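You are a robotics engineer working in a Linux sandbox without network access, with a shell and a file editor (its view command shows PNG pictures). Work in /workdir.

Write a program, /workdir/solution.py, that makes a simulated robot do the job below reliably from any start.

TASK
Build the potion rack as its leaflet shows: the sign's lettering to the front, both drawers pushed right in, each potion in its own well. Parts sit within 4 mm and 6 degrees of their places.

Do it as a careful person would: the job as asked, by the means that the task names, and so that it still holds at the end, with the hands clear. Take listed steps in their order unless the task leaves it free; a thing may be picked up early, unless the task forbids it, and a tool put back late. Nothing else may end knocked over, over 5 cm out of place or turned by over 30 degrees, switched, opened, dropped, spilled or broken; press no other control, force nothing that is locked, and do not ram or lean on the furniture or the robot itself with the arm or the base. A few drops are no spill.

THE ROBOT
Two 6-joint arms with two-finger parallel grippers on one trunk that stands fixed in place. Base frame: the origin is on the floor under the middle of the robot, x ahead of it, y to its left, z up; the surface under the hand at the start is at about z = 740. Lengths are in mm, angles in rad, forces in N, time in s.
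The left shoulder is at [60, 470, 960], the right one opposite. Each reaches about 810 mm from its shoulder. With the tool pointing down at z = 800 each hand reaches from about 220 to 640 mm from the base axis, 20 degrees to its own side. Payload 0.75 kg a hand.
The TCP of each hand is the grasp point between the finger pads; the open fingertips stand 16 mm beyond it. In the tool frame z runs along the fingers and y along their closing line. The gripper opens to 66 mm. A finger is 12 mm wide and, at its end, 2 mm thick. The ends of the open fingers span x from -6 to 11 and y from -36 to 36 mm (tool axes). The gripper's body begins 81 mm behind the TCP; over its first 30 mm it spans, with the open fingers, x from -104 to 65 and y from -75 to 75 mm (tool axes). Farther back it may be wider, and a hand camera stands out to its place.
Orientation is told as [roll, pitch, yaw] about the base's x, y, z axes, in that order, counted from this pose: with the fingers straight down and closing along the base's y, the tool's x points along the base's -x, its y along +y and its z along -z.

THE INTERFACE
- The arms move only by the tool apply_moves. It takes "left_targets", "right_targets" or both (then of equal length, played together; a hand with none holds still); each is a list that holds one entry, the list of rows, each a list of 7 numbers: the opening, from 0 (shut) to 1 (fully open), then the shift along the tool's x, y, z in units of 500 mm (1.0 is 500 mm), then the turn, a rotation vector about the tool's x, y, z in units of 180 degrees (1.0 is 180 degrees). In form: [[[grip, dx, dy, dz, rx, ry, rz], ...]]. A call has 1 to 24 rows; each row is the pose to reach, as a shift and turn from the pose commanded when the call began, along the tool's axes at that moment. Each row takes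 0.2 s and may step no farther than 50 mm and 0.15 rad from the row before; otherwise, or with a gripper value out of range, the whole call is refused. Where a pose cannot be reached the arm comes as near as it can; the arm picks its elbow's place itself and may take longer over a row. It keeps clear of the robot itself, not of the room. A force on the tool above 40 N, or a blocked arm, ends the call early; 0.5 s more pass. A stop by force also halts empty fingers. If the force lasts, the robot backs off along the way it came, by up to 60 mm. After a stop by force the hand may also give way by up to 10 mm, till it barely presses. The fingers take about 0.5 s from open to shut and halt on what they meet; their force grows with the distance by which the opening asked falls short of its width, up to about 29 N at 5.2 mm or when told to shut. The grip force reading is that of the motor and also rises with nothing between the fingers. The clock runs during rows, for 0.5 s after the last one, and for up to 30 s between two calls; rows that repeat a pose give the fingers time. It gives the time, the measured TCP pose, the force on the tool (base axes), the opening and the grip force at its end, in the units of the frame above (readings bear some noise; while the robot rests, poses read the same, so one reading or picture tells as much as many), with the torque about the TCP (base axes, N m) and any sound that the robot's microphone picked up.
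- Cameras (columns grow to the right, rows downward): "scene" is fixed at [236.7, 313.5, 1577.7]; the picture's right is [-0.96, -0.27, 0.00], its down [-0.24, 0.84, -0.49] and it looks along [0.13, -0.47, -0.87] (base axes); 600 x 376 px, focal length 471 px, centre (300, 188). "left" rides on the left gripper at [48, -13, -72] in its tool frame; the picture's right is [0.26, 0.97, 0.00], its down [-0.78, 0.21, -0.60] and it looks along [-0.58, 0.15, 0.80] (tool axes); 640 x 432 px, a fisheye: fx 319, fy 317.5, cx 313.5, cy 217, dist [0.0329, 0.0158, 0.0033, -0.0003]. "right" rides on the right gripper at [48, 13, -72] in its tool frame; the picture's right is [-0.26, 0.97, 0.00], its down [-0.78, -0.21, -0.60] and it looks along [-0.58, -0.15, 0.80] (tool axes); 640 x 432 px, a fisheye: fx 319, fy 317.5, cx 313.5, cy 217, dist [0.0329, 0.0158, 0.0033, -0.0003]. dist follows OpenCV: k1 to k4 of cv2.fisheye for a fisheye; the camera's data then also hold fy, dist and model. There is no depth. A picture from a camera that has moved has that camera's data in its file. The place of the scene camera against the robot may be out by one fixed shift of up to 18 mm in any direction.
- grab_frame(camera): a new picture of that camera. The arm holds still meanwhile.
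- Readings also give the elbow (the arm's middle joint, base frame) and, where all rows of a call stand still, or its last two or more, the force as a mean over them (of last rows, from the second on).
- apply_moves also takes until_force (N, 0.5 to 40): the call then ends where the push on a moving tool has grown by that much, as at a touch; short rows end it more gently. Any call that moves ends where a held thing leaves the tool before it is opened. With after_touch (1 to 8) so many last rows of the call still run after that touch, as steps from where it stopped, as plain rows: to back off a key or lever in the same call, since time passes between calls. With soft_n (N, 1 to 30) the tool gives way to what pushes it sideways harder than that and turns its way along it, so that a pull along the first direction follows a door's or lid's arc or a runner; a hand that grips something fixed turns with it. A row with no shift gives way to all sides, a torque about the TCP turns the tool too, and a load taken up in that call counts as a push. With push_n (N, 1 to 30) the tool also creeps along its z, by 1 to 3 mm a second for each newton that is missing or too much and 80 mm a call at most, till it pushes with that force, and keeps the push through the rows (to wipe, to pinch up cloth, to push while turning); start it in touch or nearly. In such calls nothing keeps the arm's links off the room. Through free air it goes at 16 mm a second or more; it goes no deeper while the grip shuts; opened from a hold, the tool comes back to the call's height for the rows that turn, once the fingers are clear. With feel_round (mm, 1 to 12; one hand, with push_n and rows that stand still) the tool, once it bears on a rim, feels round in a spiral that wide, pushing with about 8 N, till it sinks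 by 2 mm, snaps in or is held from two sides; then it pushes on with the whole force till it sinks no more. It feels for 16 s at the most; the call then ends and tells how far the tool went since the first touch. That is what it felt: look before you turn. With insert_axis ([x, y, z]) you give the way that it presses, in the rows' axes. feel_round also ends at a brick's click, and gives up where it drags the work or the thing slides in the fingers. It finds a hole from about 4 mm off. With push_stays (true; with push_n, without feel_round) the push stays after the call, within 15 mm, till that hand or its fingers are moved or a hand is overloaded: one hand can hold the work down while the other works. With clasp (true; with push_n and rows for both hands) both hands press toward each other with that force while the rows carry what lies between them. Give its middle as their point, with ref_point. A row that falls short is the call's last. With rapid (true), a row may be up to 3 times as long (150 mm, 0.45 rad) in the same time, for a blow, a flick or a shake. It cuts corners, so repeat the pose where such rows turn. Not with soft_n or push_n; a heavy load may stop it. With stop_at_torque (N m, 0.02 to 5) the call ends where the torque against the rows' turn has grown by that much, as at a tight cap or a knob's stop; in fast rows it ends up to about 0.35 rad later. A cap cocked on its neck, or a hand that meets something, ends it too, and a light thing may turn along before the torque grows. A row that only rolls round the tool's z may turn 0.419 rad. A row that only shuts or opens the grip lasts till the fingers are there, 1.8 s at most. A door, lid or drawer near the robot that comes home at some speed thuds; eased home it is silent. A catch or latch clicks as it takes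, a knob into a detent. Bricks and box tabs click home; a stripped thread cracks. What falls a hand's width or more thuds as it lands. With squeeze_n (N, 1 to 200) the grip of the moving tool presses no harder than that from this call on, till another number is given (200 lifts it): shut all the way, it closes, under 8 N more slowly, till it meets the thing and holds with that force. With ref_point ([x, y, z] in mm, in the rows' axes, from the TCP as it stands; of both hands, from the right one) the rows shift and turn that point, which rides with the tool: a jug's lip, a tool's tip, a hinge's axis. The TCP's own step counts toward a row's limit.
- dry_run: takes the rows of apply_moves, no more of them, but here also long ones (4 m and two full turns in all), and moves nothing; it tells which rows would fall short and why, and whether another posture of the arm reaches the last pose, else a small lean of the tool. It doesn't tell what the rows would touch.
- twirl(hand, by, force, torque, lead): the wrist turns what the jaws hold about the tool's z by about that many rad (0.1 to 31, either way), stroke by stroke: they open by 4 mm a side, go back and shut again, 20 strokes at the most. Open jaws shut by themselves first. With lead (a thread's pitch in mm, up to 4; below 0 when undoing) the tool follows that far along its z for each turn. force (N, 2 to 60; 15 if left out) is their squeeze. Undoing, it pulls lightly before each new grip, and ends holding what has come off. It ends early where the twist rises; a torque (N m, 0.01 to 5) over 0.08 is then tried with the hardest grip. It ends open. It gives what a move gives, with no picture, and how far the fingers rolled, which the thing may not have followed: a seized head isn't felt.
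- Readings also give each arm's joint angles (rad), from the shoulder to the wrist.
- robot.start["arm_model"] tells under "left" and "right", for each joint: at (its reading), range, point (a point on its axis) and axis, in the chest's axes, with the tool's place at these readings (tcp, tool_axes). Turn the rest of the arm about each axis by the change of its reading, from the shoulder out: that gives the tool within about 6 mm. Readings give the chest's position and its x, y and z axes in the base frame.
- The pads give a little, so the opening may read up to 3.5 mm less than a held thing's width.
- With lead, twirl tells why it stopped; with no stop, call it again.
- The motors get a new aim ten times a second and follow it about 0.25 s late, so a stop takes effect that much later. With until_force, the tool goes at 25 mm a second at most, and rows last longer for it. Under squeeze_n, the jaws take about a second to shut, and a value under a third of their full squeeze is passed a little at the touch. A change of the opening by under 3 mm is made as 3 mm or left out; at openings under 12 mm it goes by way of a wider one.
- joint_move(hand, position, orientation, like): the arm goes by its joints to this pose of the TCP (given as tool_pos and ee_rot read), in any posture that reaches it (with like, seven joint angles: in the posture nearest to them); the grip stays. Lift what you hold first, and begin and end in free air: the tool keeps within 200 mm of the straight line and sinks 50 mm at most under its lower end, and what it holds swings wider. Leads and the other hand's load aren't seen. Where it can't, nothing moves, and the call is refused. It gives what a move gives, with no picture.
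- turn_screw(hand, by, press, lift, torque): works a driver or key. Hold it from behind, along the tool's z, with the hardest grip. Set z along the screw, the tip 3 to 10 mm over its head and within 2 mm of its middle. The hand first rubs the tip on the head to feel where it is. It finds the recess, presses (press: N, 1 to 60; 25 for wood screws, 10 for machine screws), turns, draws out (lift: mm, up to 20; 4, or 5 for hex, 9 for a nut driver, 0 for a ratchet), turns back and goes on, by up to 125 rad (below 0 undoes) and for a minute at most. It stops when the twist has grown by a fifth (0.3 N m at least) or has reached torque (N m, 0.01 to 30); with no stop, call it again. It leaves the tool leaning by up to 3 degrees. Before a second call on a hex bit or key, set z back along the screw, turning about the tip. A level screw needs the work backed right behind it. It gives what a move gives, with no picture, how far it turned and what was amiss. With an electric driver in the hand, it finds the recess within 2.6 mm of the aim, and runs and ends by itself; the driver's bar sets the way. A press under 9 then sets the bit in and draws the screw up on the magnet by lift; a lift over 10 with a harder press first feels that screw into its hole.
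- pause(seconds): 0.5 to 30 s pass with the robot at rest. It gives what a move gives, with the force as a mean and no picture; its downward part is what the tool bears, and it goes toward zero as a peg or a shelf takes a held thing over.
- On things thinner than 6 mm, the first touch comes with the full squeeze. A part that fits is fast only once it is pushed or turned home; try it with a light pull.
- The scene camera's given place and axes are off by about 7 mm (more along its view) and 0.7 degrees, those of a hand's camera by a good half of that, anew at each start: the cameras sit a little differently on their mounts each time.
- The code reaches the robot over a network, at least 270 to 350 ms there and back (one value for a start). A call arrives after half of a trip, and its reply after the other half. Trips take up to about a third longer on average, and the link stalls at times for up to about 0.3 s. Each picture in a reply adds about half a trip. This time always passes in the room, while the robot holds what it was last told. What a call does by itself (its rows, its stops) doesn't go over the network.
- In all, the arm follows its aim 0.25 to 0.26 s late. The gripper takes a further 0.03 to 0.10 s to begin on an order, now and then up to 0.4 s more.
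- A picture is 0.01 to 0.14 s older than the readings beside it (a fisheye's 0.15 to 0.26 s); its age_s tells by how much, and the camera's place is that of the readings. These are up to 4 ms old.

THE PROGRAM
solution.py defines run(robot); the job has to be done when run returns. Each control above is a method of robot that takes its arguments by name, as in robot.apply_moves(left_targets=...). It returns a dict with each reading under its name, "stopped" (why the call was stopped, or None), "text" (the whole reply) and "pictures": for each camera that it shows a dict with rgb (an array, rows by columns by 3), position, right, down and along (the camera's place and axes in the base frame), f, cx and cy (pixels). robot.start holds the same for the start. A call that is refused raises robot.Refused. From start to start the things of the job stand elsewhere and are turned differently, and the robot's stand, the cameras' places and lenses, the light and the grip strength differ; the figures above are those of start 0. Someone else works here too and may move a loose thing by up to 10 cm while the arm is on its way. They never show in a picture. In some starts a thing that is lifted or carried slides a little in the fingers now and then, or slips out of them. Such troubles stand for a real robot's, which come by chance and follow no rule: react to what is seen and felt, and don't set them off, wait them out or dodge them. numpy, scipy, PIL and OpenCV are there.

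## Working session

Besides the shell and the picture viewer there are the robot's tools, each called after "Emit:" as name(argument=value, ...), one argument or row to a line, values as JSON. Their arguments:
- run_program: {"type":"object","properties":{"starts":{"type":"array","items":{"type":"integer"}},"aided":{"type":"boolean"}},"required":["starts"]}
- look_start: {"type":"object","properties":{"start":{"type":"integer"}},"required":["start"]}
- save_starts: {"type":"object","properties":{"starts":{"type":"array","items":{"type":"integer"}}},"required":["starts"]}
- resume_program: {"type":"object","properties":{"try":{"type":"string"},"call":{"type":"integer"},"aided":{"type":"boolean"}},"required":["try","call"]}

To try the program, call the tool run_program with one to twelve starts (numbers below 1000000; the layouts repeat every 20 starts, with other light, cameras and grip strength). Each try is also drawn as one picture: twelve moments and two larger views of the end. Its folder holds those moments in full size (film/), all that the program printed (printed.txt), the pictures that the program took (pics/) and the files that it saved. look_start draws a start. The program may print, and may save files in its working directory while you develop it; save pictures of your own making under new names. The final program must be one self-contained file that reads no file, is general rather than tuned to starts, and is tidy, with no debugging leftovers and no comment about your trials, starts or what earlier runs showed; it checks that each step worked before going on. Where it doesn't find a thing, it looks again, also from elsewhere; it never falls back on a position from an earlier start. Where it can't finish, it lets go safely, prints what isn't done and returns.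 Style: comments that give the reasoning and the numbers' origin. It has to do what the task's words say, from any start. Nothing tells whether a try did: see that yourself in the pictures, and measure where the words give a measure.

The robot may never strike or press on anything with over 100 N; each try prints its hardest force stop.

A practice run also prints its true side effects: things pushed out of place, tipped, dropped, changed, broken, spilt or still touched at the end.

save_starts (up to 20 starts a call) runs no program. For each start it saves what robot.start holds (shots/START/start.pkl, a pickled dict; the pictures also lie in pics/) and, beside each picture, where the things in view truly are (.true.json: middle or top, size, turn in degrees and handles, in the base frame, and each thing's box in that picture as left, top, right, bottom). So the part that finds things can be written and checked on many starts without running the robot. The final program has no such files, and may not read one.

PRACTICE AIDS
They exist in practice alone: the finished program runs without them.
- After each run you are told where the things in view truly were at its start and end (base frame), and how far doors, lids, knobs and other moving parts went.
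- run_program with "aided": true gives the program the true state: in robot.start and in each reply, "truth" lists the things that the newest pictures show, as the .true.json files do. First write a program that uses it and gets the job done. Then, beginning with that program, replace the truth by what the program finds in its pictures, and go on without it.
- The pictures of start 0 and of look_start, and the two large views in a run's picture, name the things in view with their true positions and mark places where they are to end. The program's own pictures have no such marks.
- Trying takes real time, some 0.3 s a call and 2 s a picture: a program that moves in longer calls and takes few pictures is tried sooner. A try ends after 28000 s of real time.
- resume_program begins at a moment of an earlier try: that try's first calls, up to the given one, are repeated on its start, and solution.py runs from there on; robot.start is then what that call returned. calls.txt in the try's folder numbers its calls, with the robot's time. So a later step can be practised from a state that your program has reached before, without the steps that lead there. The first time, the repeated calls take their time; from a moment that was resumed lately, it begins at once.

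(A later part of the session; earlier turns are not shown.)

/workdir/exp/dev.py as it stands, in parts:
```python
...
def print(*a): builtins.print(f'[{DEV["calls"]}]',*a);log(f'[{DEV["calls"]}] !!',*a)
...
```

Emit:
run_program(
  starts=[1010,1011,1012,1013,1014,1015,1016,1017,1018,1019],
)

```text
start 1010: the program ran to its end; ended at 1143 s after 553 calls; force stops 0; side effects: none; picture: runs/063_start1010/film.png
truly, at the start (base frame, mm): stepped side middle [568.0, 176.0, 831.0], turned 0.0 degrees; bottle tread middle [432.0, 170.0, 756.0], turned 83.0 degrees; herb drawer middle [472.0, -251.0, 766.0], turned -80.0 degrees; stepped side middle [508.0, 164.0, 831.0], turned -180.0 degrees; bottle tread middle [318.0, 74.0, 756.0], turned 88.0 degrees; herb drawer middle [472.0, -348.0, 766.0], turned -105.0 degrees; drawer divider middle [538.0, 68.0, 773.0], turned -90.0 degrees; potions sign middle [571.0, -302.0, 769.0], turned -90.0 degrees; red potion middle [391.0, -321.0, 774.0], turned 156.0 degrees; yellow potion middle [378.0, -215.0, 774.0], turned -90.0 degrees; blue potion middle [367.0, -390.0, 774.0], turned -157.0 degrees; green potion middle [353.0, -271.0, 774.0], turned -90.0 degrees; potion rack plinth middle [478.0, -80.0, 764.0], turned -90.0 degrees; potion rack board middle [453.0, -80.0, 750.0], turned -90.0 degrees
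truly, at the end (base frame, mm): stepped side middle [484.0, -147.0, 837.0], turned -90.0 degrees; bottle tread middle [493.0, -81.0, 854.0], turned 90.0 degrees; herb drawer middle [458.0, -49.0, 786.0], turned -90.0 degrees; stepped side middle [484.0, -15.0, 837.0], turned -90.0 degrees; bottle tread middle [449.0, -81.0, 812.0], turned 90.0 degrees; herb drawer middle [459.0, -114.0, 786.0], turned -90.0 degrees; drawer divider middle [466.0, -81.0, 780.0], turned 90.0 degrees; potions sign middle [528.0, -81.0, 919.0], turned -90.0 degrees; red potion middle [449.0, -53.0, 835.0], turned -48.0 degrees; yellow potion middle [449.0, -110.0, 835.0], turned 127.0 degrees; blue potion middle [494.0, -53.0, 877.0], turned 88.0 degrees; green potion middle [494.0, -109.0, 877.0], turned 24.0 degrees; tea towel middle [598.0, -553.0, 760.0], its own corners [[591.0, -686.0, 741.0], [657.0, -571.0, 742.0], [541.0, -448.0, 741.0], [570.0, -638.0, 759.0]], 23% lying open
the tread isn't where it was
the rack is built

start 1011: the program ran to its end; ended at 1074 s after 508 calls; force stops 0; side effects: none; picture: runs/063_start1011/film.png
truly, at the start (base frame, mm): stepped side middle [518.0, 226.0, 831.0], turned 0.0 degrees; bottle tread middle [376.0, 207.0, 756.0], turned 81.0 degrees; herb drawer middle [422.0, -201.0, 766.0], turned -80.0 degrees; stepped side middle [458.0, 214.0, 831.0], turned -180.0 degrees; bottle tread middle [300.0, 195.0, 756.0], turned -90.0 degrees; herb drawer middle [422.0, -298.0, 766.0], turned -105.0 degrees; drawer divider middle [488.0, 118.0, 773.0], turned -90.0 degrees; potions sign middle [521.0, -252.0, 769.0], turned -90.0 degrees; red potion middle [330.0, -289.0, 774.0], turned -102.0 degrees;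 yellow potion middle [328.0, -165.0, 774.0], turned -90.0 degrees; blue potion middle [303.0, -333.0, 774.0], turned -90.0 degrees; green potion middle [317.0, -210.0, 774.0], turned 57.0 degrees; potion rack plinth middle [428.0, -30.0, 764.0], turned -90.0 degrees; potion rack board middle [403.0, -30.0, 750.0], turned -90.0 degrees; potion rack leaflet middle [700.0, 53.0, 873.0], turned -90.0 degrees
truly, at the end (base frame, mm): stepped side middle [435.0, -96.0, 837.0], turned -90.0 degrees; bottle tread middle [444.0, -31.0, 854.0], turned -90.0 degrees; herb drawer middle [409.0, 2.0, 786.0], turned -90.0 degrees; stepped side middle [435.0, 36.0, 837.0], turned -90.0 degrees; bottle tread middle [400.0, -30.0, 812.0], turned 90.0 degrees; herb drawer middle [409.0, -64.0, 786.0], turned -90.0 degrees; drawer divider middle [416.0, -31.0, 780.0], turned -90.0 degrees; potions sign middle [479.0, -30.0, 919.0], turned -90.0 degrees; red potion middle [400.0, -2.0, 835.0], turned 48.0 degrees; yellow potion middle [400.0, -58.0, 835.0], turned 124.0 degrees; blue potion middle [444.0, -3.0, 877.0], turned 166.0 degrees; green potion middle [444.0, -59.0, 877.0], turned -56.0 degrees; tea towel middle [548.0, -503.0, 760.0], its own corners [[542.0, -635.0, 741.0], [608.0, -521.0, 742.0], [491.0, -398.0, 741.0], [521.0, -587.0, 759.0]], 23% lying open
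the side isn't where it was
the rack is built

start 1012: the program ran to its end; ended at 1103 s after 529 calls; force stops 0; side effects: none; picture: runs/063_start1012/film.png
truly, at the start (base frame, mm): stepped side middle [518.0, 176.0, 831.0], turned 0.0 degrees; bottle tread middle [396.0, 115.0, 756.0], turned -104.0 degrees; herb drawer middle [422.0, -251.0, 766.0], turned -80.0 degrees; stepped side middle [458.0, 164.0, 831.0], turned -180.0 degrees; bottle tread middle [302.0, 164.0, 756.0], turned 76.0 degrees; herb drawer middle [422.0, -348.0, 766.0], turned -105.0 degrees; drawer divider middle [488.0, 68.0, 773.0], turned -90.0 degrees; potions sign middle [521.0, -302.0, 769.0], turned -90.0 degrees; red potion middle [328.0, -327.0, 774.0], turned -90.0 degrees; yellow potion middle [328.0, -215.0, 774.0], turned -90.0 degrees; blue potion middle [303.0, -383.0, 774.0], turned -90.0 degrees; green potion middle [303.0, -271.0, 774.0], turned -90.0 degrees; potion rack plinth middle [428.0, -80.0, 764.0], turned -90.0 degrees; potion rack board middle [403.0, -80.0, 750.0], turned -90.0 degrees; potion rack leaflet middle [717.0, 29.0, 873.0], turned -98.0 degrees
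truly, at the end (base frame, mm): stepped side middle [434.0, -147.0, 837.0], turned -90.0 degrees; bottle tread middle [399.0, -82.0, 812.0], turned -90.0 degrees; herb drawer middle [408.0, -49.0, 786.0], turned -90.0 degrees; stepped side middle [434.0, -15.0, 837.0], turned -90.0 degrees; bottle tread middle [444.0, -82.0, 854.0], turned -90.0 degrees; herb drawer middle [409.0, -114.0, 786.0], turned -90.0 degrees; drawer divider middle [416.0, -81.0, 780.0], turned 90.0 degrees; potions sign middle [478.0, -81.0, 919.0], turned -90.0 degrees; red potion middle [399.0, -54.0, 835.0], turned 59.0 degrees; yellow potion middle [399.0, -110.0, 835.0], turned 120.0 degrees; blue potion middle [444.0, -54.0, 877.0], turned 147.0 degrees; green potion middle [444.0, -110.0, 877.0], turned 30.0 degrees; tea towel middle [548.0, -553.0, 760.0], its own corners [[542.0, -685.0, 741.0], [608.0, -571.0, 742.0], [491.0, -448.0, 741.0], [521.0, -637.0, 759.0]], 23% lying open
the tread isn't where it was
the rack is built

start 1013: the program ran to its end; ended at 1057 s after 501 calls; force stops 0; side effects: none; picture: runs/063_start1013/film.png
truly, at the start (base frame, mm): stepped side middle [518.0, 326.0, 831.0], turned 0.0 degrees; bottle tread middle [378.0, 295.0, 756.0], turned -90.0 degrees; herb drawer middle [422.0, -101.0, 766.0], turned -80.0 degrees; stepped side middle [458.0, 314.0, 831.0], turned -180.0 degrees; bottle tread middle [311.0, 315.0, 756.0], turned -93.0 degrees; herb drawer middle [422.0, -198.0, 766.0], turned -105.0 degrees; drawer divider middle [488.0, 218.0, 773.0], turned -90.0 degrees; potions sign middle [521.0, -152.0, 769.0], turned -90.0 degrees; red potion middle [328.0, -177.0, 774.0], turned -90.0 degrees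; yellow potion middle [328.0, -65.0, 774.0], turned -90.0 degrees; blue potion middle [285.0, -247.0, 774.0], turned -62.0 degrees; green potion middle [303.0, -121.0, 774.0], turned -90.0 degrees; potion rack plinth middle [428.0, 70.0, 764.0], turned -90.0 degrees; potion rack board middle [403.0, 70.0, 750.0], turned -90.0 degrees
truly, at the end (base frame, mm): stepped side middle [433.0, 5.0, 837.0], turned -90.0 degrees; bottle tread middle [398.0, 71.0, 812.0], turned 90.0 degrees; herb drawer middle [407.0, 104.0, 786.0], turned -90.0 degrees; stepped side middle [433.0, 137.0, 837.0], turned -90.0 degrees; bottle tread middle [442.0, 71.0, 854.0], turned 90.0 degrees; herb drawer middle [407.0, 39.0, 786.0], turned -90.0 degrees; drawer divider middle [414.0, 71.0, 780.0], turned -90.0 degrees; potions sign middle [477.0, 71.0, 919.0], turned -90.0 degrees; red potion middle [398.0, 99.0, 835.0], turned 165.0 degrees; yellow potion middle [398.0, 43.0, 835.0], turned -71.0 degrees; blue potion middle [442.0, 100.0, 877.0], turned 162.0 degrees; green potion middle [442.0, 43.0, 877.0], turned 18.0 degrees; tea towel middle [548.0, -403.0, 760.0], its own corners [[541.0, -535.0, 741.0], [607.0, -421.0, 742.0], [491.0, -298.0, 741.0], [521.0, -487.0, 759.0]], 23% lying open
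the rack is built

start 1014: the program ran to its end; ended at 1159 s after 585 calls; force stops 0; side effects: none; picture: runs/063_start1014/film.png
truly, at the start (base frame, mm): stepped side middle [568.0, 176.0, 831.0], turned 0.0 degrees; bottle tread middle [428.0, 145.0, 756.0], turned -90.0 degrees; herb drawer middle [472.0, -251.0, 766.0], turned -80.0 degrees; stepped side middle [508.0, 164.0, 831.0], turned -180.0 degrees; bottle tread middle [315.0, 65.0, 756.0], turned -104.0 degrees; herb drawer middle [472.0, -348.0, 766.0], turned -105.0 degrees; drawer divider middle [538.0, 68.0, 773.0], turned -90.0 degrees; potions sign middle [571.0, -302.0, 769.0], turned -90.0 degrees; red potion middle [396.0, -316.0, 774.0], turned 97.0 degrees; yellow potion middle [395.0, -209.0, 774.0], turned -94.0 degrees; blue potion middle [372.0, -403.0, 774.0], turned -118.0 degrees; green potion middle [355.0, -260.0, 774.0], turned 77.0 degrees; potion rack plinth middle [478.0, -80.0, 764.0], turned -90.0 degrees; potion rack board middle [453.0, -80.0, 750.0], turned -90.0 degrees; potion rack leaflet middle [758.0, -144.0, 873.0], turned -89.0 degrees
truly, at the end (base frame, mm): stepped side middle [488.0, -143.0, 837.0], turned -90.0 degrees; bottle tread middle [497.0, -76.0, 854.0], turned -90.0 degrees; herb drawer middle [461.0, -109.0, 786.0], turned -90.0 degrees; stepped side middle [488.0, -11.0, 837.0], turned -90.0 degrees; bottle tread middle [453.0, -76.0, 812.0], turned -90.0 degrees; herb drawer middle [461.0, -44.0, 786.0], turned -90.0 degrees; drawer divider middle [469.0, -77.0, 780.0], turned 90.0 degrees; potions sign middle [531.0, -77.0, 919.0], turned -90.0 degrees; red potion middle [453.0, -49.0, 835.0], turned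 -104.0 degrees; yellow potion middle [453.0, -104.0, 835.0], turned 144.0 degrees; blue potion middle [497.0, -48.0, 877.0], turned 114.0 degrees; green potion middle [497.0, -105.0, 877.0], turned -166.0 degrees; tea towel middle [598.0, -553.0, 760.0], its own corners [[591.0, -686.0, 741.0], [657.0, -571.0, 742.0], [541.0, -448.0, 741.0], [570.0, -638.0, 759.0]], 23% lying open
the left arm has stopped in row 6 (left hand): the held thing left the tool; the commanded pose is now the measured one
the tread has slipped out
the rack is built

start 1015: the program ran to its end; ended at 1197 s after 566 calls; force stops 0; side effects: none; picture: runs/063_start1015/film.png
truly, at the start (base frame, mm): stepped side middle [518.0, 176.0, 831.0], turned 0.0 degrees; bottle tread middle [378.0, 145.0, 756.0], turned -90.0 degrees; herb drawer middle [422.0, -251.0, 766.0], turned -80.0 degrees; stepped side middle [458.0, 164.0, 831.0], turned -180.0 degrees; bottle tread middle [300.0, 145.0, 756.0], turned -90.0 degrees; herb drawer middle [422.0, -348.0, 766.0], turned -105.0 degrees; drawer divider middle [488.0, 68.0, 773.0], turned -90.0 degrees; potions sign middle [521.0, -302.0, 769.0], turned -90.0 degrees; red potion middle [328.0, -327.0, 774.0], turned -90.0 degrees; yellow potion middle [328.0, -215.0, 774.0], turned -90.0 degrees; blue potion middle [303.0, -383.0, 774.0], turned -90.0 degrees; green potion middle [283.0, -268.0, 774.0], turned -62.0 degrees; potion rack plinth middle [428.0, -80.0, 764.0], turned -90.0 degrees; potion rack board middle [403.0, -80.0, 750.0], turned -90.0 degrees; potion rack leaflet middle [704.0, 29.0, 873.0], turned -91.0 degrees
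truly, at the end (base frame, mm): stepped side middle [435.0, -146.0, 837.0], turned -90.0 degrees; bottle tread middle [444.0, -80.0, 854.0], turned 90.0 degrees; herb drawer middle [409.0, -47.0, 786.0], turned -90.0 degrees; stepped side middle [435.0, -14.0, 837.0], turned -90.0 degrees; bottle tread middle [400.0, -80.0, 812.0], turned 90.0 degrees; herb drawer middle [409.0, -112.0, 786.0], turned -90.0 degrees; drawer divider middle [416.0, -80.0, 780.0], turned 90.0 degrees; potions sign middle [479.0, -80.0, 919.0], turned -90.0 degrees; red potion middle [401.0, -52.0, 835.0], turned 62.0 degrees; yellow potion middle [401.0, -107.0, 835.0], turned 20.0 degrees; blue potion middle [444.0, -52.0, 877.0], turned 149.0 degrees; green potion middle [444.0, -107.0, 877.0], turned 86.0 degrees; tea towel middle [548.0, -553.0, 760.0], its own corners [[542.0, -685.0, 741.0], [608.0, -571.0, 742.0], [491.0, -448.0, 741.0], [521.0, -637.0, 759.0]], 23% lying open
the tread has slid in the fingers
the right arm has stopped in row 6 (right hand): the held thing left the tool; the commanded pose is now the measured one
the yellow potion has slipped out
the rack is built

start 1016: the program ran to its end; ended at 1101 s after 512 calls; force stops 0; side effects: none; picture: runs/063_start1016/film.png
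truly, at the start (base frame, mm): stepped side middle [518.0, 226.0, 831.0], turned 0.0 degrees; bottle tread middle [387.0, 238.0, 756.0], turned 71.0 degrees; herb drawer middle [422.0, -201.0, 766.0], turned -80.0 degrees; stepped side middle [458.0, 214.0, 831.0], turned -180.0 degrees; bottle tread middle [300.0, 195.0, 756.0], turned -90.0 degrees; herb drawer middle [414.0, -299.0, 766.0], turned -160.0 degrees; drawer divider middle [488.0, 118.0, 773.0], turned -90.0 degrees; potions sign middle [521.0, -252.0, 769.0], turned -90.0 degrees; red potion middle [326.0, -295.0, 774.0], turned -94.0 degrees; yellow potion middle [332.0, -152.0, 774.0], turned 13.0 degrees; blue potion middle [303.0, -333.0, 774.0], turned -90.0 degrees; green potion middle [292.0, -218.0, 774.0], turned 24.0 degrees; potion rack plinth middle [428.0, -30.0, 764.0], turned -90.0 degrees; potion rack board middle [403.0, -30.0, 750.0], turned -90.0 degrees; potion rack leaflet middle [704.0, -139.0, 873.0], turned -92.0 degrees
truly, at the end (base frame, mm): stepped side middle [435.0, -96.0, 837.0], turned -90.0 degrees; bottle tread middle [399.0, -30.0, 812.0], turned -90.0 degrees; herb drawer middle [409.0, 2.0, 786.0], turned -90.0 degrees; stepped side middle [435.0, 36.0, 837.0], turned -90.0 degrees; bottle tread middle [443.0, -30.0, 854.0], turned 90.0 degrees; herb drawer middle [409.0, -63.0, 786.0], turned -90.0 degrees; drawer divider middle [416.0, -30.0, 780.0], turned -90.0 degrees; potions sign middle [478.0, -30.0, 919.0], turned -90.0 degrees; red potion middle [399.0, -2.0, 835.0], turned 53.0 degrees; yellow potion middle [400.0, -58.0, 835.0], turned -104.0 degrees; blue potion middle [443.0, -3.0, 877.0], turned 134.0 degrees; green potion middle [443.0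, -58.0, 877.0], turned -122.0 degrees; tea towel middle [548.0, -503.0, 760.0], its own corners [[541.0, -636.0, 741.0], [607.0, -521.0, 742.0], [491.0, -398.0, 741.0], [520.0, -588.0, 759.0]], 23% lying open
the left arm has stopped in row 6 (left hand): the held thing left the tool; the commanded pose is now the measured one
the tread has slipped out
the blue potion has slid in the fingers
the rack is built

start 1017: the program ran to its end; ended at 1258 s after 598 calls; force stops 0; side effects: none; picture: runs/063_start1017/film.png
truly, at the start (base frame, mm): stepped side middle [518.0, 226.0, 831.0], turned 0.0 degrees; bottle tread middle [378.0, 195.0, 756.0], turned -90.0 degrees; herb drawer middle [422.0, -201.0, 766.0], turned -80.0 degrees; stepped side middle [458.0, 214.0, 831.0], turned -180.0 degrees; bottle tread middle [300.0, 195.0, 756.0], turned -90.0 degrees; herb drawer middle [410.0, -319.0, 766.0], turned 37.0 degrees; drawer divider middle [488.0, 118.0, 773.0], turned -90.0 degrees; potions sign middle [521.0, -252.0, 769.0], turned -90.0 degrees; red potion middle [328.0, -277.0, 774.0], turned -90.0 degrees; yellow potion middle [328.0, -165.0, 774.0], turned -90.0 degrees; blue potion middle [307.0, -348.0, 774.0], turned 12.0 degrees; green potion middle [303.0, -221.0, 774.0], turned -90.0 degrees; potion rack plinth middle [428.0, -30.0, 764.0], turned -90.0 degrees; potion rack board middle [403.0, -30.0, 750.0], turned -90.0 degrees; potion rack leaflet middle [723.0, 13.0, 873.0], turned -84.0 degrees
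truly, at the end (base frame, mm): stepped side middle [434.0, -97.0, 837.0], turned -90.0 degrees; bottle tread middle [443.0, -31.0, 854.0], turned 90.0 degrees; herb drawer middle [409.0, -64.0, 786.0], turned -90.0 degrees; stepped side middle [434.0, 35.0, 837.0], turned -90.0 degrees; bottle tread middle [399.0, -31.0, 812.0], turned 90.0 degrees; herb drawer middle [408.0, 1.0, 786.0], turned -90.0 degrees; drawer divider middle [416.0, -31.0, 780.0], turned -90.0 degrees; potions sign middle [478.0, -30.0, 919.0], turned -90.0 degrees; red potion middle [399.0, -3.0, 835.0], turned 60.0 degrees; yellow potion middle [399.0, -59.0, 835.0], turned -54.0 degrees; blue potion middle [444.0, -3.0, 877.0], turned -117.0 degrees; green potion middle [444.0, -59.0, 877.0], turned 31.0 degrees; tea towel middle [548.0, -503.0, 760.0], its own corners [[541.0, -636.0, 741.0], [607.0, -521.0, 742.0], [491.0, -398.0, 741.0], [520.0, -588.0, 759.0]], 23% lying open
the left arm doesn't reach
the left arm doesn't reach
the left arm doesn't reach
the yellow potion has slid in the fingers
the yellow potion isn't where it was
the yellow potion isn't where it was
the right arm has stopped in row 3 (right hand): the held thing left the tool; the commanded pose is now the measured one
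the yellow potion has slipped out
the rack is built

start 1018: the program ran to its end; ended at 632 s after 184 calls; force stops 0; side effects: none; picture: runs/063_start1018/film.png
truly, at the start (base frame, mm): stepped side middle [568.0, 126.0, 831.0], turned 0.0 degrees; bottle tread middle [428.0, 95.0, 756.0], turned -90.0 degrees; herb drawer middle [472.0, -301.0, 766.0], turned -80.0 degrees; stepped side middle [508.0, 114.0, 831.0], turned -180.0 degrees; bottle tread middle [343.0, -93.0, 756.0], turned 88.0 degrees; herb drawer middle [472.0, -398.0, 766.0], turned -105.0 degrees; drawer divider middle [538.0, 18.0, 773.0], turned -90.0 degrees; potions sign middle [571.0, -352.0, 769.0], turned -90.0 degrees; red potion middle [378.0, -377.0, 774.0], turned -90.0 degrees; yellow potion middle [378.0, -265.0, 774.0], turned -90.0 degrees; blue potion middle [377.0, -440.0, 774.0], turned 86.0 degrees; green potion middle [363.0, -317.0, 774.0], turned -157.0 degrees; potion rack plinth middle [478.0, -130.0, 764.0], turned -90.0 degrees; potion rack board middle [453.0, -130.0, 750.0], turned -90.0 degrees; potion rack leaflet middle [755.0, -86.0, 873.0], turned -83.0 degrees
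truly, at the end (base frame, mm): stepped side middle [665.0, 128.0, 750.0], turned -174.0 degrees; bottle tread middle [428.0, 95.0, 756.0], turned -90.0 degrees; herb drawer middle [472.0, -301.0, 766.0], turned -80.0 degrees; stepped side middle [484.0, -63.0, 837.0], turned -90.0 degrees; bottle tread middle [343.0, -93.0, 756.0], turned 88.0 degrees; herb drawer middle [472.0, -398.0, 766.0], turned -105.0 degrees; drawer divider middle [538.0, 18.0, 773.0], turned -90.0 degrees; potions sign middle [571.0, -352.0, 769.0], turned -90.0 degrees; red potion middle [378.0, -377.0, 774.0], turned -90.0 degrees; yellow potion middle [378.0, -265.0, 774.0], turned -90.0 degrees; blue potion middle [377.0, -440.0, 774.0], turned 86.0 degrees; green potion middle [363.0, -317.0, 774.0], turned -157.0 degrees; tea towel middle [598.0, -603.0, 760.0], its own corners [[591.0, -736.0, 741.0], [657.0, -621.0, 742.0], [541.0, -498.0, 741.0], [570.0, -688.0, 759.0]], 23% lying open
the left arm has stopped in row 10 (left hand): the held thing left the tool; the commanded pose is now the measured one
the side has slipped out
no hand can get at the side
no hand can get at the side
no hand can get at the side
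giving up: no hand can get at the side
not in place: right side
not in place: divider
not in place: lower tread
not in place: upper tread
not in place: sign
not in place: left drawer
not in place: right drawer
not in place: blue potion
not in place: green potion
not in place: red potion
not in place: yellow potion

start 1019: the program ran to its end; ended at 1089 s after 542 calls; force stops 0; side effects: none; picture: runs/063_start1019/film.png
truly, at the start (base frame, mm): stepped side middle [568.0, 176.0, 831.0], turned 0.0 degrees; bottle tread middle [405.0, 188.0, 756.0], turned -44.0 degrees; herb drawer middle [472.0, -251.0, 766.0], turned -80.0 degrees; stepped side middle [508.0, 164.0, 831.0], turned -180.0 degrees; bottle tread middle [321.0, -152.0, 756.0], turned 79.0 degrees; herb drawer middle [472.0, -348.0, 766.0], turned -105.0 degrees; drawer divider middle [538.0, 68.0, 773.0], turned -90.0 degrees; potions sign middle [571.0, -302.0, 769.0], turned -90.0 degrees; red potion middle [378.0, -327.0, 774.0], turned -90.0 degrees; yellow potion middle [397.0, -236.0, 774.0], turned 5.0 degrees; blue potion middle [368.0, -380.0, 774.0], turned 83.0 degrees; green potion middle [353.0, -271.0, 774.0], turned -90.0 degrees; potion rack plinth middle [478.0, -80.0, 764.0], turned -90.0 degrees; potion rack board middle [453.0, -80.0, 750.0], turned -90.0 degrees
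truly, at the end (base frame, mm): stepped side middle [484.0, -146.0, 837.0], turned -90.0 degrees; bottle tread middle [493.0, -80.0, 854.0], turned -90.0 degrees; herb drawer middle [458.0, -113.0, 786.0], turned -90.0 degrees; stepped side middle [484.0, -14.0, 837.0], turned -90.0 degrees; bottle tread middle [449.0, -81.0, 812.0], turned 90.0 degrees; herb drawer middle [457.0, -48.0, 786.0], turned -90.0 degrees; drawer divider middle [465.0, -80.0, 780.0], turned 90.0 degrees; potions sign middle [528.0, -80.0, 919.0], turned -90.0 degrees; red potion middle [449.0, -53.0, 835.0], turned 78.0 degrees; yellow potion middle [449.0, -108.0, 835.0], turned -162.0 degrees; blue potion middle [493.0, -53.0, 877.0], turned -29.0 degrees; green potion middle [493.0, -108.0, 877.0], turned 94.0 degrees; tea towel middle [598.0, -553.0, 760.0], its own corners [[592.0, -685.0, 741.0], [658.0, -571.0, 742.0], [541.0, -448.0, 741.0], [571.0, -637.0, 759.0]], 23% lying open
the rack is built
```

```bash
cd /workdir && ls runs/063_start1018 runs/063_start1018/film && cat runs/063_start1018/printed.txt | head -40 && tail -30 runs/063_start1018/calls.txt | cut -c1-220
```

```text
runs/063_start1018:
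calls.txt
film
film.png
pics
printed.txt
solution.py

runs/063_start1018/film:
00_0s.png
01_24s.png
02_74s.png
03_95s.png
04_122s.png
05_186s.png
06_237s.png
07_284s.png
08_334s.png
09_420s.png
10_547s.png
11_632s.png
the left arm has stopped in row 10 (left hand): the held thing left the tool; the commanded pose is now the measured one
the side has slipped out
no hand can get at the side
no hand can get at the side
no hand can get at the side
giving up: no hand can get at the side
not in place: right side
not in place: divider
not in place: lower tread
not in place: upper tread
not in place: sign
not in place: left drawer
not in place: right drawer
not in place: blue potion
not in place: green potion
not in place: red potion
not in place: yellow potion
155 482.5 s grab_frame
156 487.0 s apply_moves
157 487.3 s grab_frame
158 516.2 s apply_moves
159 517.6 s apply_moves
160 522.3 s apply_moves
161 522.7 s grab_frame
162 526.2 s apply_moves
163 526.6 s grab_frame
164 534.8 s apply_moves
165 540.3 s apply_moves
166 540.6 s grab_frame
167 546.5 s apply_moves
168 552.4 s apply_moves
169 553.7 s apply_moves
170 554.0 s grab_frame
171 569.9 s apply_moves
172 571.5 s apply_moves
173 577.3 s apply_moves
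174 578.5 s apply_moves
175 578.9 s grab_frame
176 583.4 s apply_moves
177 583.7 s grab_frame
178 613.2 s apply_moves
179 614.7 s apply_moves
180 619.4 s apply_moves
181 619.7 s grab_frame
182 623.3 s apply_moves
183 623.6 s grab_frame
184 631.8 s apply_moves
```

View /workdir/runs/063_start1018/film.png

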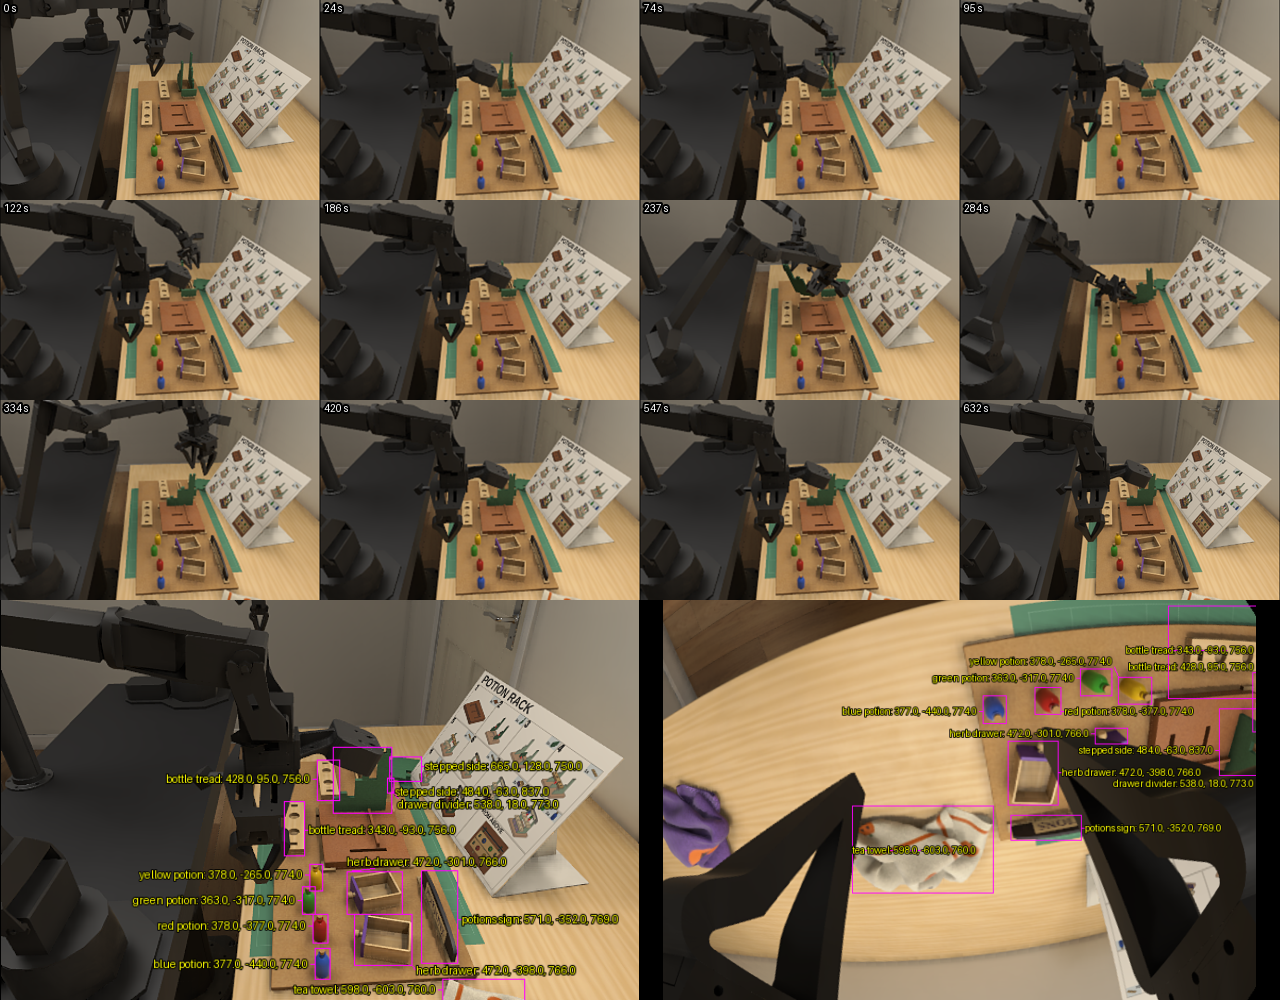

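```bash
cd /workdir && cat > tmp/chk063.py <<'EOF'
import numpy as np
E = {
1010: dict(sides=[(484,-147,837),(484,-15,837)],div=(466,-81,780),lo=(449,-81,812),up=(493,-81,854),sign=(528,-81,919),dr=[(458,-49,786),(459,-114,786)],red=(449,-53,835),yel=(449,-110,835),blu=(494,-53,877),grn=(494,-109,877)),
1011: dict(sides=[(435,-96,837),(435,36,837)],div=(416,-31,780),lo=(400,-30,812),up=(444,-31,854),sign=(479,-30,919),dr=[(409,2,786),(409,-64,786)],red=(400,-2,835),yel=(400,-58,835),blu=(444,-3,877),grn=(444,-59,877)),
1012: dict(sides=[(434,-147,837),(434,-15,837)],div=(416,-81,780),lo=(399,-82,812),up=(444,-82,854),sign=(478,-81,919),dr=[(408,-49,786),(409,-114,786)],red=(399,-54,835),yel=(399,-110,835),blu=(444,-54,877),grn=(444,-110,877)),
1013: dict(sides=[(433,5,837),(433,137,837)],div=(414,71,780),lo=(398,71,812),up=(442,71,854),sign=(477,71,919),dr=[(407,104,786),(407,39,786)],red=(398,99,835),yel=(398,43,835),blu=(442,100,877),grn=(442,43,877)),
1014: dict(sides=[(488,-143,837),(488,-11,837)],div=(469,-77,780),lo=(453,-76,812),up=(497,-76,854),sign=(531,-77,919),dr=[(461,-44,786),(461,-109,786)],red=(453,-49,835),yel=(453,-104,835),blu=(497,-48,877),grn=(497,-105,877)),
1015: dict(sides=[(435,-146,837),(435,-14,837)],div=(416,-80,780),lo=(400,-80,812),up=(444,-80,854),sign=(479,-80,919),dr=[(409,-47,786),(409,-112,786)],red=(401,-52,835),yel=(401,-107,835),blu=(444,-52,877),grn=(444,-107,877)),
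1016: dict(sides=[(435,-96,837),(435,36,837)],div=(416,-30,780),lo=(399,-30,812),up=(443,-30,854),sign=(478,-30,919),dr=[(409,2,786),(409,-63,786)],red=(399,-2,835),yel=(400,-58,835),blu=(443,-3,877),grn=(443,-58,877)),
1017: dict(sides=[(434,-97,837),(434,35,837)],div=(416,-31,780),lo=(399,-31,812),up=(443,-31,854),sign=(478,-30,919),dr=[(408,1,786),(409,-64,786)],red=(399,-3,835),yel=(399,-59,835),blu=(444,-3,877),grn=(444,-59,877)),
1019: dict(sides=[(484,-146,837),(484,-14,837)],div=(465,-80,780),lo=(449,-81,812),up=(493,-80,854),sign=(528,-80,919),dr=[(457,-48,786),(458,-113,786)],red=(449,-53,835),yel=(449,-108,835),blu=(493,-53,877),grn=(493,-108,877)),
}
W = dict(div=(-13,0,780),lo=(-29,0,812),up=(15,0,854),sign=(50,0,919),red=(-29,28,835),yel=(-29,-28,835),blu=(15,28,877),grn=(15,-28,877))
for s,e in E.items():
    c = np.mean(e['sides'],0)-[6,0,837]
    err = {k: np.linalg.norm(np.array(e[k])-c-W[k]) for k in W}
    err['drL']=np.linalg.norm(np.array(e['dr'][0])-c-(-19.5,33,786)); err['drR']=np.linalg.norm(np.array(e['dr'][1])-c-(-19.5,-33,786))
    k=max(err,key=err.get); print(s,'worst',k,round(err[k],1))
EOF
./py tmp/chk063.py; ls src; wc -l src/*; sed -n 1,60p runs/063_start1018/calls.txt | cut -c1-100 | tr '\n' ';'; ls runs/063_start1018/pics | head -80 | tr '\n' ' '
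```

```text
1010 worst drL 1.1
1011 worst drL 1.1
1012 worst up 1.4
1013 worst drR 1.1
1014 worst drR 1.8
1015 worst yel 1.4
1016 worst blu 1.4
1017 worst drL 1.1
1019 worst drL 1.8
a_geom.py
b_shapes.py
c_vision.py
d_arm.py
e_bench.py
f_plan.py
g_route.py
h_places.py
i_act.py
j_find.py
k_seat.py
l_stock.py
m_job.py
   163 src/a_geom.py
   254 src/b_shapes.py
   389 src/c_vision.py
   215 src/d_arm.py
   210 src/e_bench.py
   233 src/f_plan.py
   302 src/g_route.py
   119 src/h_places.py
   228 src/i_act.py
   226 src/j_find.py
   169 src/k_seat.py
   215 src/l_stock.py
   213 src/m_job.py
  2936 total
1 4.5 s joint_move;2 8.7 s apply_moves;3 9.8 s joint_move;4 13.1 s apply_moves;5 13.5 s grab_frame;6 17.6 s apply_moves;7 18.0 s grab_frame;8 23.8 s apply_moves;9 26.7 s apply_moves;10 27.1 s grab_frame;11 56.3 s apply_moves;12 62.1 s apply_moves;13 63.3 s apply_moves;14 63.7 s grab_frame;15 65.8 s apply_moves;16 67.0 s apply_moves;17 68.3 s apply_moves;18 68.7 s grab_frame;19 70.4 s apply_moves;20 71.6 s apply_moves;21 73.5 s apply_moves;22 75.2 s apply_moves;23 77.2 s apply_moves;24 77.6 s grab_frame;25 81.3 s apply_moves;26 82.8 s apply_moves;27 84.0 s joint_move;28 89.5 s apply_moves;29 89.8 s grab_frame;30 95.2 s apply_moves;31 100.3 s apply_moves;32 100.6 s grab_frame;33 115.4 s apply_moves;34 121.1 s apply_moves;35 122.2 s apply_moves;36 122.5 s grab_frame;37 127.6 s apply_moves;38 128.0 s grab_frame;39 159.2 s apply_moves;40 160.7 s apply_moves;41 165.4 s apply_moves;42 165.7 s grab_frame;43 169.3 s apply_moves;44 169.7 s grab_frame;45 186.5 s apply_moves;46 192.4 s apply_moves;47 194.1 s apply_moves;48 194.4 s grab_frame;49 196.4 s apply_moves;50 196.7 s grab_frame;51 199.0 s apply_moves;52 200.7 s apply_moves;53 202.8 s apply_moves;54 203.1 s grab_frame;55 209.4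 s apply_moves;56 215.1 s apply_moves;57 217.8 s apply_moves;58 218.1 s grab_frame;59 224.2 s apply_moves;60 224.5 s grab_frame;000_left.json 000_left.png 000_right.json 000_right.png 000_scene.json 000_scene.png 006_left.json 006_left.png 009_left.json 009_left.png 013_right.json 013_right.png 019_left.json 019_left.png 024_left.json 024_left.png 031_left.json 031_left.png 038_left.json 038_left.png 043_right.json 043_right.png 049_left.json 049_left.png 051_left.json 051_left.png 056_right.json 056_right.png 059_right.json 059_right.png 064_left.json 064_left.png 067_left.json 067_left.png 071_left.json 071_left.png 076_left.json 076_left.png 079_right.json 079_right.png 083_right.json 083_right.png 090_right.json 090_right.png 093_right.json 093_right.png 099_right.json 099_right.png 101_right.json 101_right.png 111_right.json 111_right.png 114_right.json 114_right.png 117_right.json 117_right.png 125_right.json 125_right.png 136_right.json 136_right.png 141_right.json 141_right.png 144_right.json 144_right.png 146_right.json 146_right.png 149_right.json 149_right.png 152_left.json 152_left.png 157_right.json 157_right.png 163_left.json 163_left.png 165_left.json 165_left.png 170_right.json 170_right.png 172_right.json 172_right.png 
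```

View /workdir/runs/063_start1017/film.png

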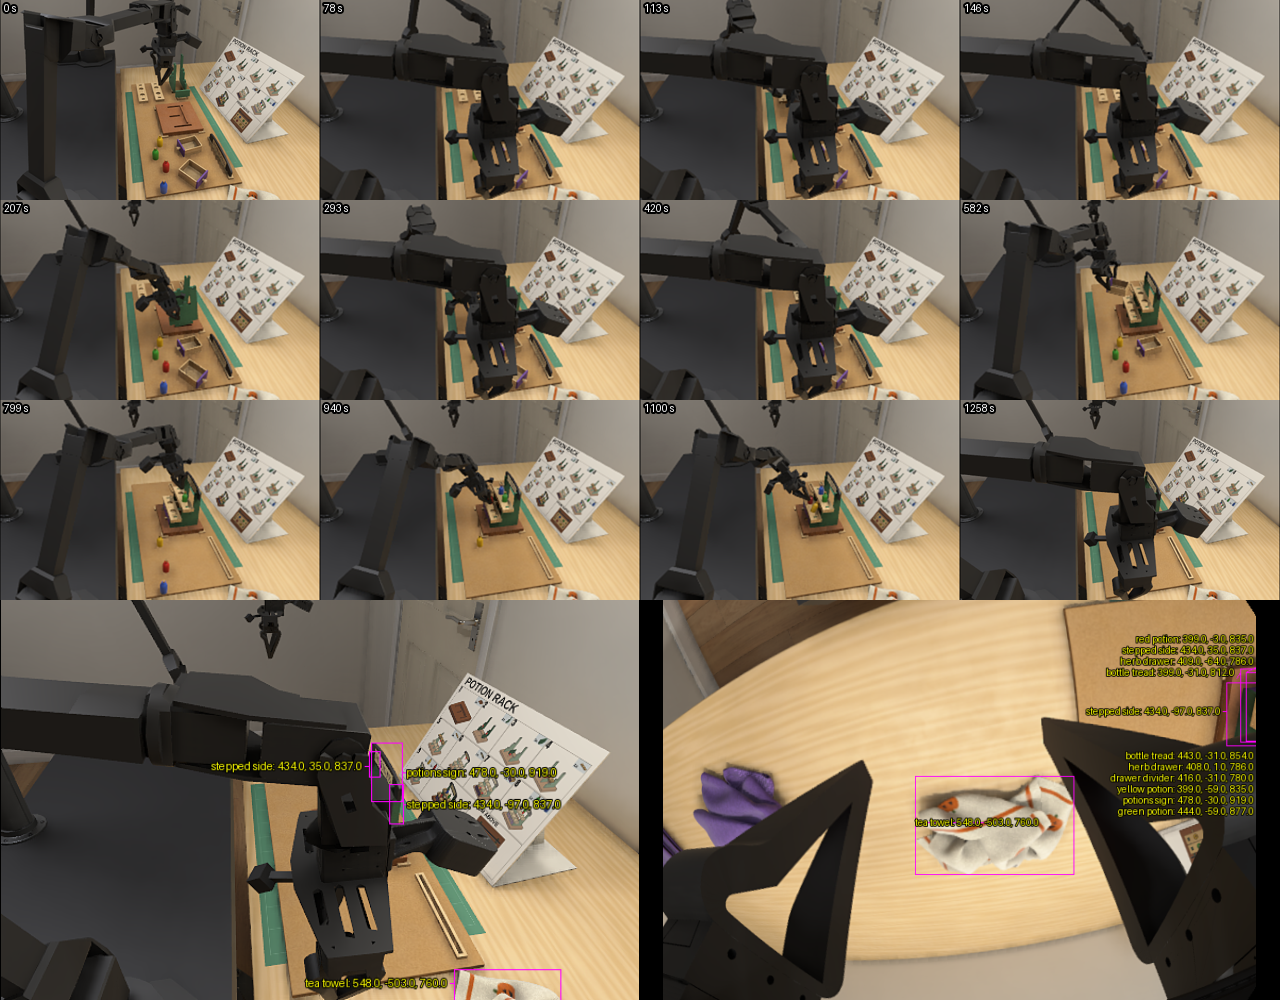

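```bash
cd /workdir && cat src/f_plan.py
```

```text
from e_bench import *

# ----------------------------------------------------------------------------
# Grasps, clearances and paths
# ----------------------------------------------------------------------------

PINCH = np.array([4.4, 0, 11])  # the middle of the patch with which the fingertips hold, in the tool's frame
FINGERTIPS = np.array([4.4, 0, 16])
FAR = 25.0  # gaps beyond this aren't worked out
ROOMY = 20.0  # twice what a moving hand strays from its path
JOINT_STEPS = np.array([0.05, 0.05, 0.07, 0.1, 0.1, 0.12])  # rad to a row, which is up to about 35 mm


def gap(shape, where, other, other_where):
    """The distance between two shapes; below 0 where they overlap."""
    relative, least = inv(other_where) @ where, FAR
    if np.linalg.norm(apply(relative, shape.middle) - other.middle) < shape.radius + other.radius + FAR:
        for a, b, a_in_b in (shape, other, relative), (other, shape, inv(relative)):
            points = apply(a_in_b, a.wires)
            points = points[((points > b.low - FAR) & (points < b.high + FAR)).all(1)]
            least = min(least, b.gaps(points).min(initial=FAR))
    return least


@functools.lru_cache(None)
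def hand_shape(hand_sign, opening):
    fingers = [moved(shift(y=side * opening / 2), solid) for side in (-1, 1) for solid in sum(finger_solids(side), [])]
    return Shape([], fingers + palm_solids(hand_sign))


class Grasp:
    """The tool's pose in a part's frame. flaw rates it for carrying, seating_flaw for fitting the part in."""

    def __init__(self, tool, width, flaw, seating_flaw):
        self.tool, self.width, self.flaw, self.seating_flaw = tool, width, flaw, seating_flaw
        self.pinch = apply(tool, PINCH)
        self.wide, self.loose = int(min(width + 18, OPENING)), int(min(width + 8, OPENING))

    def fits(self, width):
        """The pads give, so the opening reads up to 3.5 mm less than the part's width."""
        return max(self.width - 4, 0.6) < width < self.width + 2.5


# Where each kind of part can be pinched: the point, the closing line, the width, and the two flaws.
# Only one of the places that a part's symmetry makes alike is listed.
NEVER = np.inf
PINCHES = {
    "side": [((x, 0, z), EY, 8, flaw, seating) for x, z, flaw, seating in (
        (-42, 36, 0.8, 3), (-22, 38, 0.3, 0.2), (-4, 40, 0.1, 0), (0, 56, 0, 0.4), (2, 78, 0, 1.5), (20, 44, 0, 0.9),
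        (22, 81, 0, 2), (44, 40, 0.3, 3), (44, 70, 0.2, 4), (44, 105, 0.2, 8), (44, 138, 0.3, NEVER))]
    + [((44, y, z), EX, 24, 2 + abs(y) / 3, NEVER) for y in (-3, 0, 3) for z in (112, 135)]
    + [((-52, y, 32), EZ, 36, 3.5, NEVER) for y in (-3, 3)],
    "divider": [((x, 0, z), EY, 8, 0, seating) for x, z, seating in ((0, 32, 0), (-11, 32, 0.2), (-24, 34, 2.5))]
    + [((x, y, z), EZ, width, 3, NEVER) for x, z, width in ((-32, 31.5, 35), (-10, 24.5, 49)) for y in (-3, 3)]
    + [((0, y, 4), EX, 44, 3, NEVER) for y in (-3, 3)],
    "tread": [((0, y, 9), EX, 42, y / 100, y / 25) for y in (0, 10, 20, 35)]
    + [((0, 66, 9), EX, 42, 0.8, NEVER), ((0, 76, 7), EZ, 14, 1, NEVER), ((-12, 0, 7), EZ, 14, 1, 3),
       ((0, 50, 5), EX, 42, 1.5, NEVER)],
    "sign": [((0, y, z), EX, 6, abs(y) / 80, abs(y) / 60)
             for y, z in ((0, 27), (-24, 26), (24, 26), (-48, 25), (48, 25), (-72, 22), (72, 22))]
    + [((x, y, width / 2), EZ, width, 3 + abs(y) / 80, NEVER) for x in (-3.5, 3.5)
       for y, width in ((0, 40), (-42, 38), (42, 38), (-76, 33), (76, 33))],
    "drawer": [((-19, 0, 21), EY, 57, 0.2, 0), ((6, 0, 21), EY, 57, 0, 3)]
    + [((-27.5, y, 27), EX, 5, 0.5, 0.5) for y in (-15, 15)] + [((6, y, 23), EY, 3, 1, NEVER) for y in (-27, 27)]
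    + [((6, y, 15.5), EZ, 31, 2, NEVER) for y in (-25, 25)],
    "potion": [((0, 0, 21), EY, 22, 0, 0), ((0, 0, 44), EY, 9.4, 1, 2), ((0, 0, 25), EZ, 50, 3, NEVER)],
}
SYMMETRIES = {"divider": 2, "tread": 2, "potion": 24}  # turns about z that leave a part the same


def pinching(point, across, angles):
    """The tool's poses that shut on a point along a line, coming at it from these angles round that line."""
    for angle, sign in itertools.product(angles, (1, -1)):
        along = rot(across * angle * DEG) @ np.roll(across, 1)
        yield pose(point, np.column_stack([np.cross(sign * across, along), sign * across, along])) @ shift(*-PINCH)


def gets_round(shape, grasp, skew=np.eye(4)):
    """Whether the open hand clears the part, and both fingers meet it as they shut, even if the hand is 3 mm out."""
    def distance(hand, tool):
        return gap(hand, tool, shape, np.eye(4))

    tool = grasp.tool @ skew
    return (all(distance(FINGER_SHAPES[side], tool @ shift(x, side * (grasp.width / 2 - 3), -3)) < 0
                for side in (-1, 1) for x in (-3, 3))
            and distance(hand_shape(0, int(grasp.width + 3)), grasp.tool) > 0.3
            and all(distance(hand_shape(0, grasp.wide), tool @ shift(z=-back)) > 3.5 for back in (-3, 20, 45)))


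@functools.lru_cache(None)
def grasps_of(name):
    """All ways of coming at the pinches in which the hand clears the part itself."""
    # The upper tread goes in between the posts, where a few degrees count.
    angles = np.arange(0, 360, 7.5 if name == "tread" else 15)
    found = [Grasp(tool, width, *flaws) for point, across, width, *flaws in PINCHES[name.split()[-1]]
             for tool in pinching(point, across, angles)]
    found = [grasp for grasp in found if gets_round(SHAPES[name], grasp)]
    if name == "tread":
        # With one finger in a well, the hand stays in front of the posts and can lean, which gives more reach.
        found += [Grasp(tool, 11.5, 1.5, 2) for y in (-WELL_Y, WELL_Y)
                  for tool in pinching((-15.2, y, 13), EX, (250, 255, 270, 285, 290))]
    return found


def symmetries_of(name):
    count = SYMMETRIES.get(name.split()[-1], 1)
    return [turn(EZ, 360 * k / count) for k in range(count)]


def posture_flaw(arm, tools):
    """Rates the postures for a stack of tool poses; infinite where the arm can't work in them."""
    tools = shift(*-arm.error.state[12:15]) @ tools
    q = arm.kinematics.joints(tools) - arm.error.state[:6]
    stretch, wrist = arm.kinematics.stretch(tools), q[..., 4] / DEG
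    margin = np.minimum(q - arm.kinematics.limits[:, 0], arm.kinematics.limits[:, 1] - q).min(-1)
    # The arm is straight at 606 mm. A straight wrist is singular, and a folded one nears the forearm.
    flaw = (np.maximum(stretch - 555, 0) / 25) ** 2 + (np.maximum(45 - wrist, 0) / 12) ** 2
    flaw = flaw + (np.maximum(wrist - 92, 0) / 12) ** 2 + 0.1 * q[..., 3] ** 2 + 0.03 * q[..., 5] ** 2
    return np.where((stretch < 598) & (wrist > 22) & (wrist < 112) & (margin > 0.12), flaw, np.inf)


def crowding(arm, opening, tools, obstacles):
    """Rates how near the hand comes to the obstacles in these poses; infinite where it would touch."""
    shape, flaw = hand_shape(arm.kinematics.hand_sign, opening), 0.0
    for body in obstacles:
        where = body.pose
        least = min(gap(shape, tool, body.shape, where) for tool in tools)
        if least < 1:
            return np.inf
        # Within 3.5 mm the hand's error may make it graze, which is harmless on the board and the plinth.
        nearness = (max(12 - least, 0) / 5) ** 2 + 3 * max(3.5 - least, 0)
        flaw += nearness * (0.3 if body.name in ("board", "plinth") else 1)
    return flaw


def forearm_points(arm, q):
    points = arm.kinematics.frames(q + arm.error.state[:6])[0] + arm.error.state[12:15]
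    return np.linspace(points[2], points[3], 8)


def room_at(bench, arm, q):
    """The least gap between the arm, with what it holds, and all else."""
    tool, other = arm.error.true_pose(q), bench.other(arm)
    moving = [(hand_shape(arm.kinematics.hand_sign, int(max(arm.opening, arm.width))), tool)]
    if arm.held:
        moving.append((arm.held.shape, tool @ arm.held.local))
    obstacles = bench.obstacles(arm.held) + other.bodies
    least = min(gap(*mover, body.shape, body.pose) for mover in moving for body in obstacles)
    # A forearm is taken as 40 mm in radius.
    own, others = forearm_points(arm, q), forearm_points(other, other.q)
    least = min([least, np.linalg.norm(own[:, None] - others, axis=2).min() - 80]
                + [shape.gaps(apply(inv(where), others)).min() - 40 for shape, where in moving]
                + [body.shape.gaps(apply(inv(body.pose), own)).min() - 40 for body in obstacles])
    return least


def raised(arm, q, height):
    """The posture so much higher, drawn in toward the shoulder as far as the reach asks for."""
    tool = shift(z=height) @ arm.kinematics.tool(q)
    inward = unit((arm.kinematics.shoulder - apply(tool, (0, 0, -HAND))) * (1, 1, 0))
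    for _ in range(30):
        if arm.kinematics.stretch(tool) > 590:
            tool = shift(*8 * inward) @ tool
    return arm.kinematics.joints(tool)


def way_out(bench, arm, q):
    """The posture 35 mm on, in the direction that gives the most room; the same one if none gives more.

    Out of a long narrow, such as beside a post, it is twice as far.
    """
    def options(length):
        for rank, direction in enumerate(directions, 1):
            tools = np.array([shift(*share * length * direction) @ tool for share in (0.15, 0.35, 0.65, 1)])
            postures = arm.kinematics.joints(tools)
            rooms = [min(room_at(bench, arm, posture), ROOMY) for posture in postures]
            if arm.kinematics.stretch(tools).max() < 600 and min(rooms) > own - 1:
                yield sum(rooms) - rank, postures[-1], rooms[-1]

    tool, own = arm.kinematics.tool(q), min(room_at(bench, arm, q), ROOMY)
    back, best = -tool[:3, 2], (4 * own + 2, q, own)
    directions = (EZ, back, unit(EZ + back), unit(EZ - EX), -EX) if arm.held else (back, unit(EZ + back), EZ)
    for length, enough in (35, ROOMY), (70, 12):
        if best[2] < enough:
            best = best_rated([best, *options(length)])
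    return best[1]


def plan_path(bench, arm, goal):
    """Postures, one to a row, that lead to the goal posture: straight if there is room, else over the top."""
    def distance(a, b):
        mm, degrees = apart(arm.kinematics.tool(a), arm.kinematics.tool(b))
        return mm + 1.5 * degrees  # a degree moves the far end of a part by 1.5 mm

    def room(q, wanted, growth):
        """The room at a posture, or None if it is too little. Near the path's ends it need only grow from theirs."""
        needed = min(wanted, *(own - 1 + growth * distance(q, end) for end, own in ends))
        found = room_at(bench, arm, q) if q[4] > 0.25 else -np.inf
        return found if found >= needed else None

    def rows(corners, *needs):
        coarse = [start]
        for a, b in zip(corners, corners[1:]):
            coarse.extend(np.linspace(a, b, int(np.ceil(np.abs((b - a) / JOINT_STEPS).max())) + 1)[1:])
        rooms = {0: ends[0][1]}
        for k in 1 + random.permutation(len(coarse) - 1):
            rooms[k] = room(coarse[k], *needs)
            if rooms[k] is None:
                return None
        # The less room, the shorter the rows: the arm then strays less, and no corner slips between two checks.
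        path = []
        for k, (a, b) in enumerate(zip(coarse, coarse[1:])):
            least = min(rooms[k], rooms[k + 1])
            steps = np.linspace(a, b, int(distance(a, b) / max(1.2 * least, 8)) + 2 if least < FAR else 2)[1:]
            if any(room(q, *needs) is None for q in steps[:-1]):
                return None
            path.extend(steps)
        return path or [goal]

    random, start, limits = np.random.default_rng(0), arm.q, arm.kinematics.limits
    ends = [(q, room_at(bench, arm, q)) for q in (start, goal)]
    outs = [way_out(bench, arm, q) for q in (start, goal)]
    heights = sorted(itertools.product((0, 50, 110, 180), repeat=2), key=sum)
    needs = (ROOMY, 0.25, 0), (ROOMY, 0.25, 1), (14, 0.15, 0), (14, 0.1, 3), (8, 0.04, 3), (7, 0.01, 2)
    for wanted, growth, strays in needs:
        for rises, _ in itertools.product(heights, range(max(strays, 1))):
            first, last = (raised(arm, q, rise) if rise else q for q, rise in zip(outs, rises))
            stray = (first + last) / 2 + random.normal((0, -0.3, 0, 0, 0, 0), (0.25, 0.2, 0.25, 0.4, 0.3, 0.7))
            corners = np.array([start, outs[0], first, stray if strays else first, last, outs[1], goal])
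            if ((corners[2:] > limits[:, 0]) & (corners[2:] < limits[:, 1])).all():
                if path := rows(corners, wanted, growth):
                    return path
    return None
```

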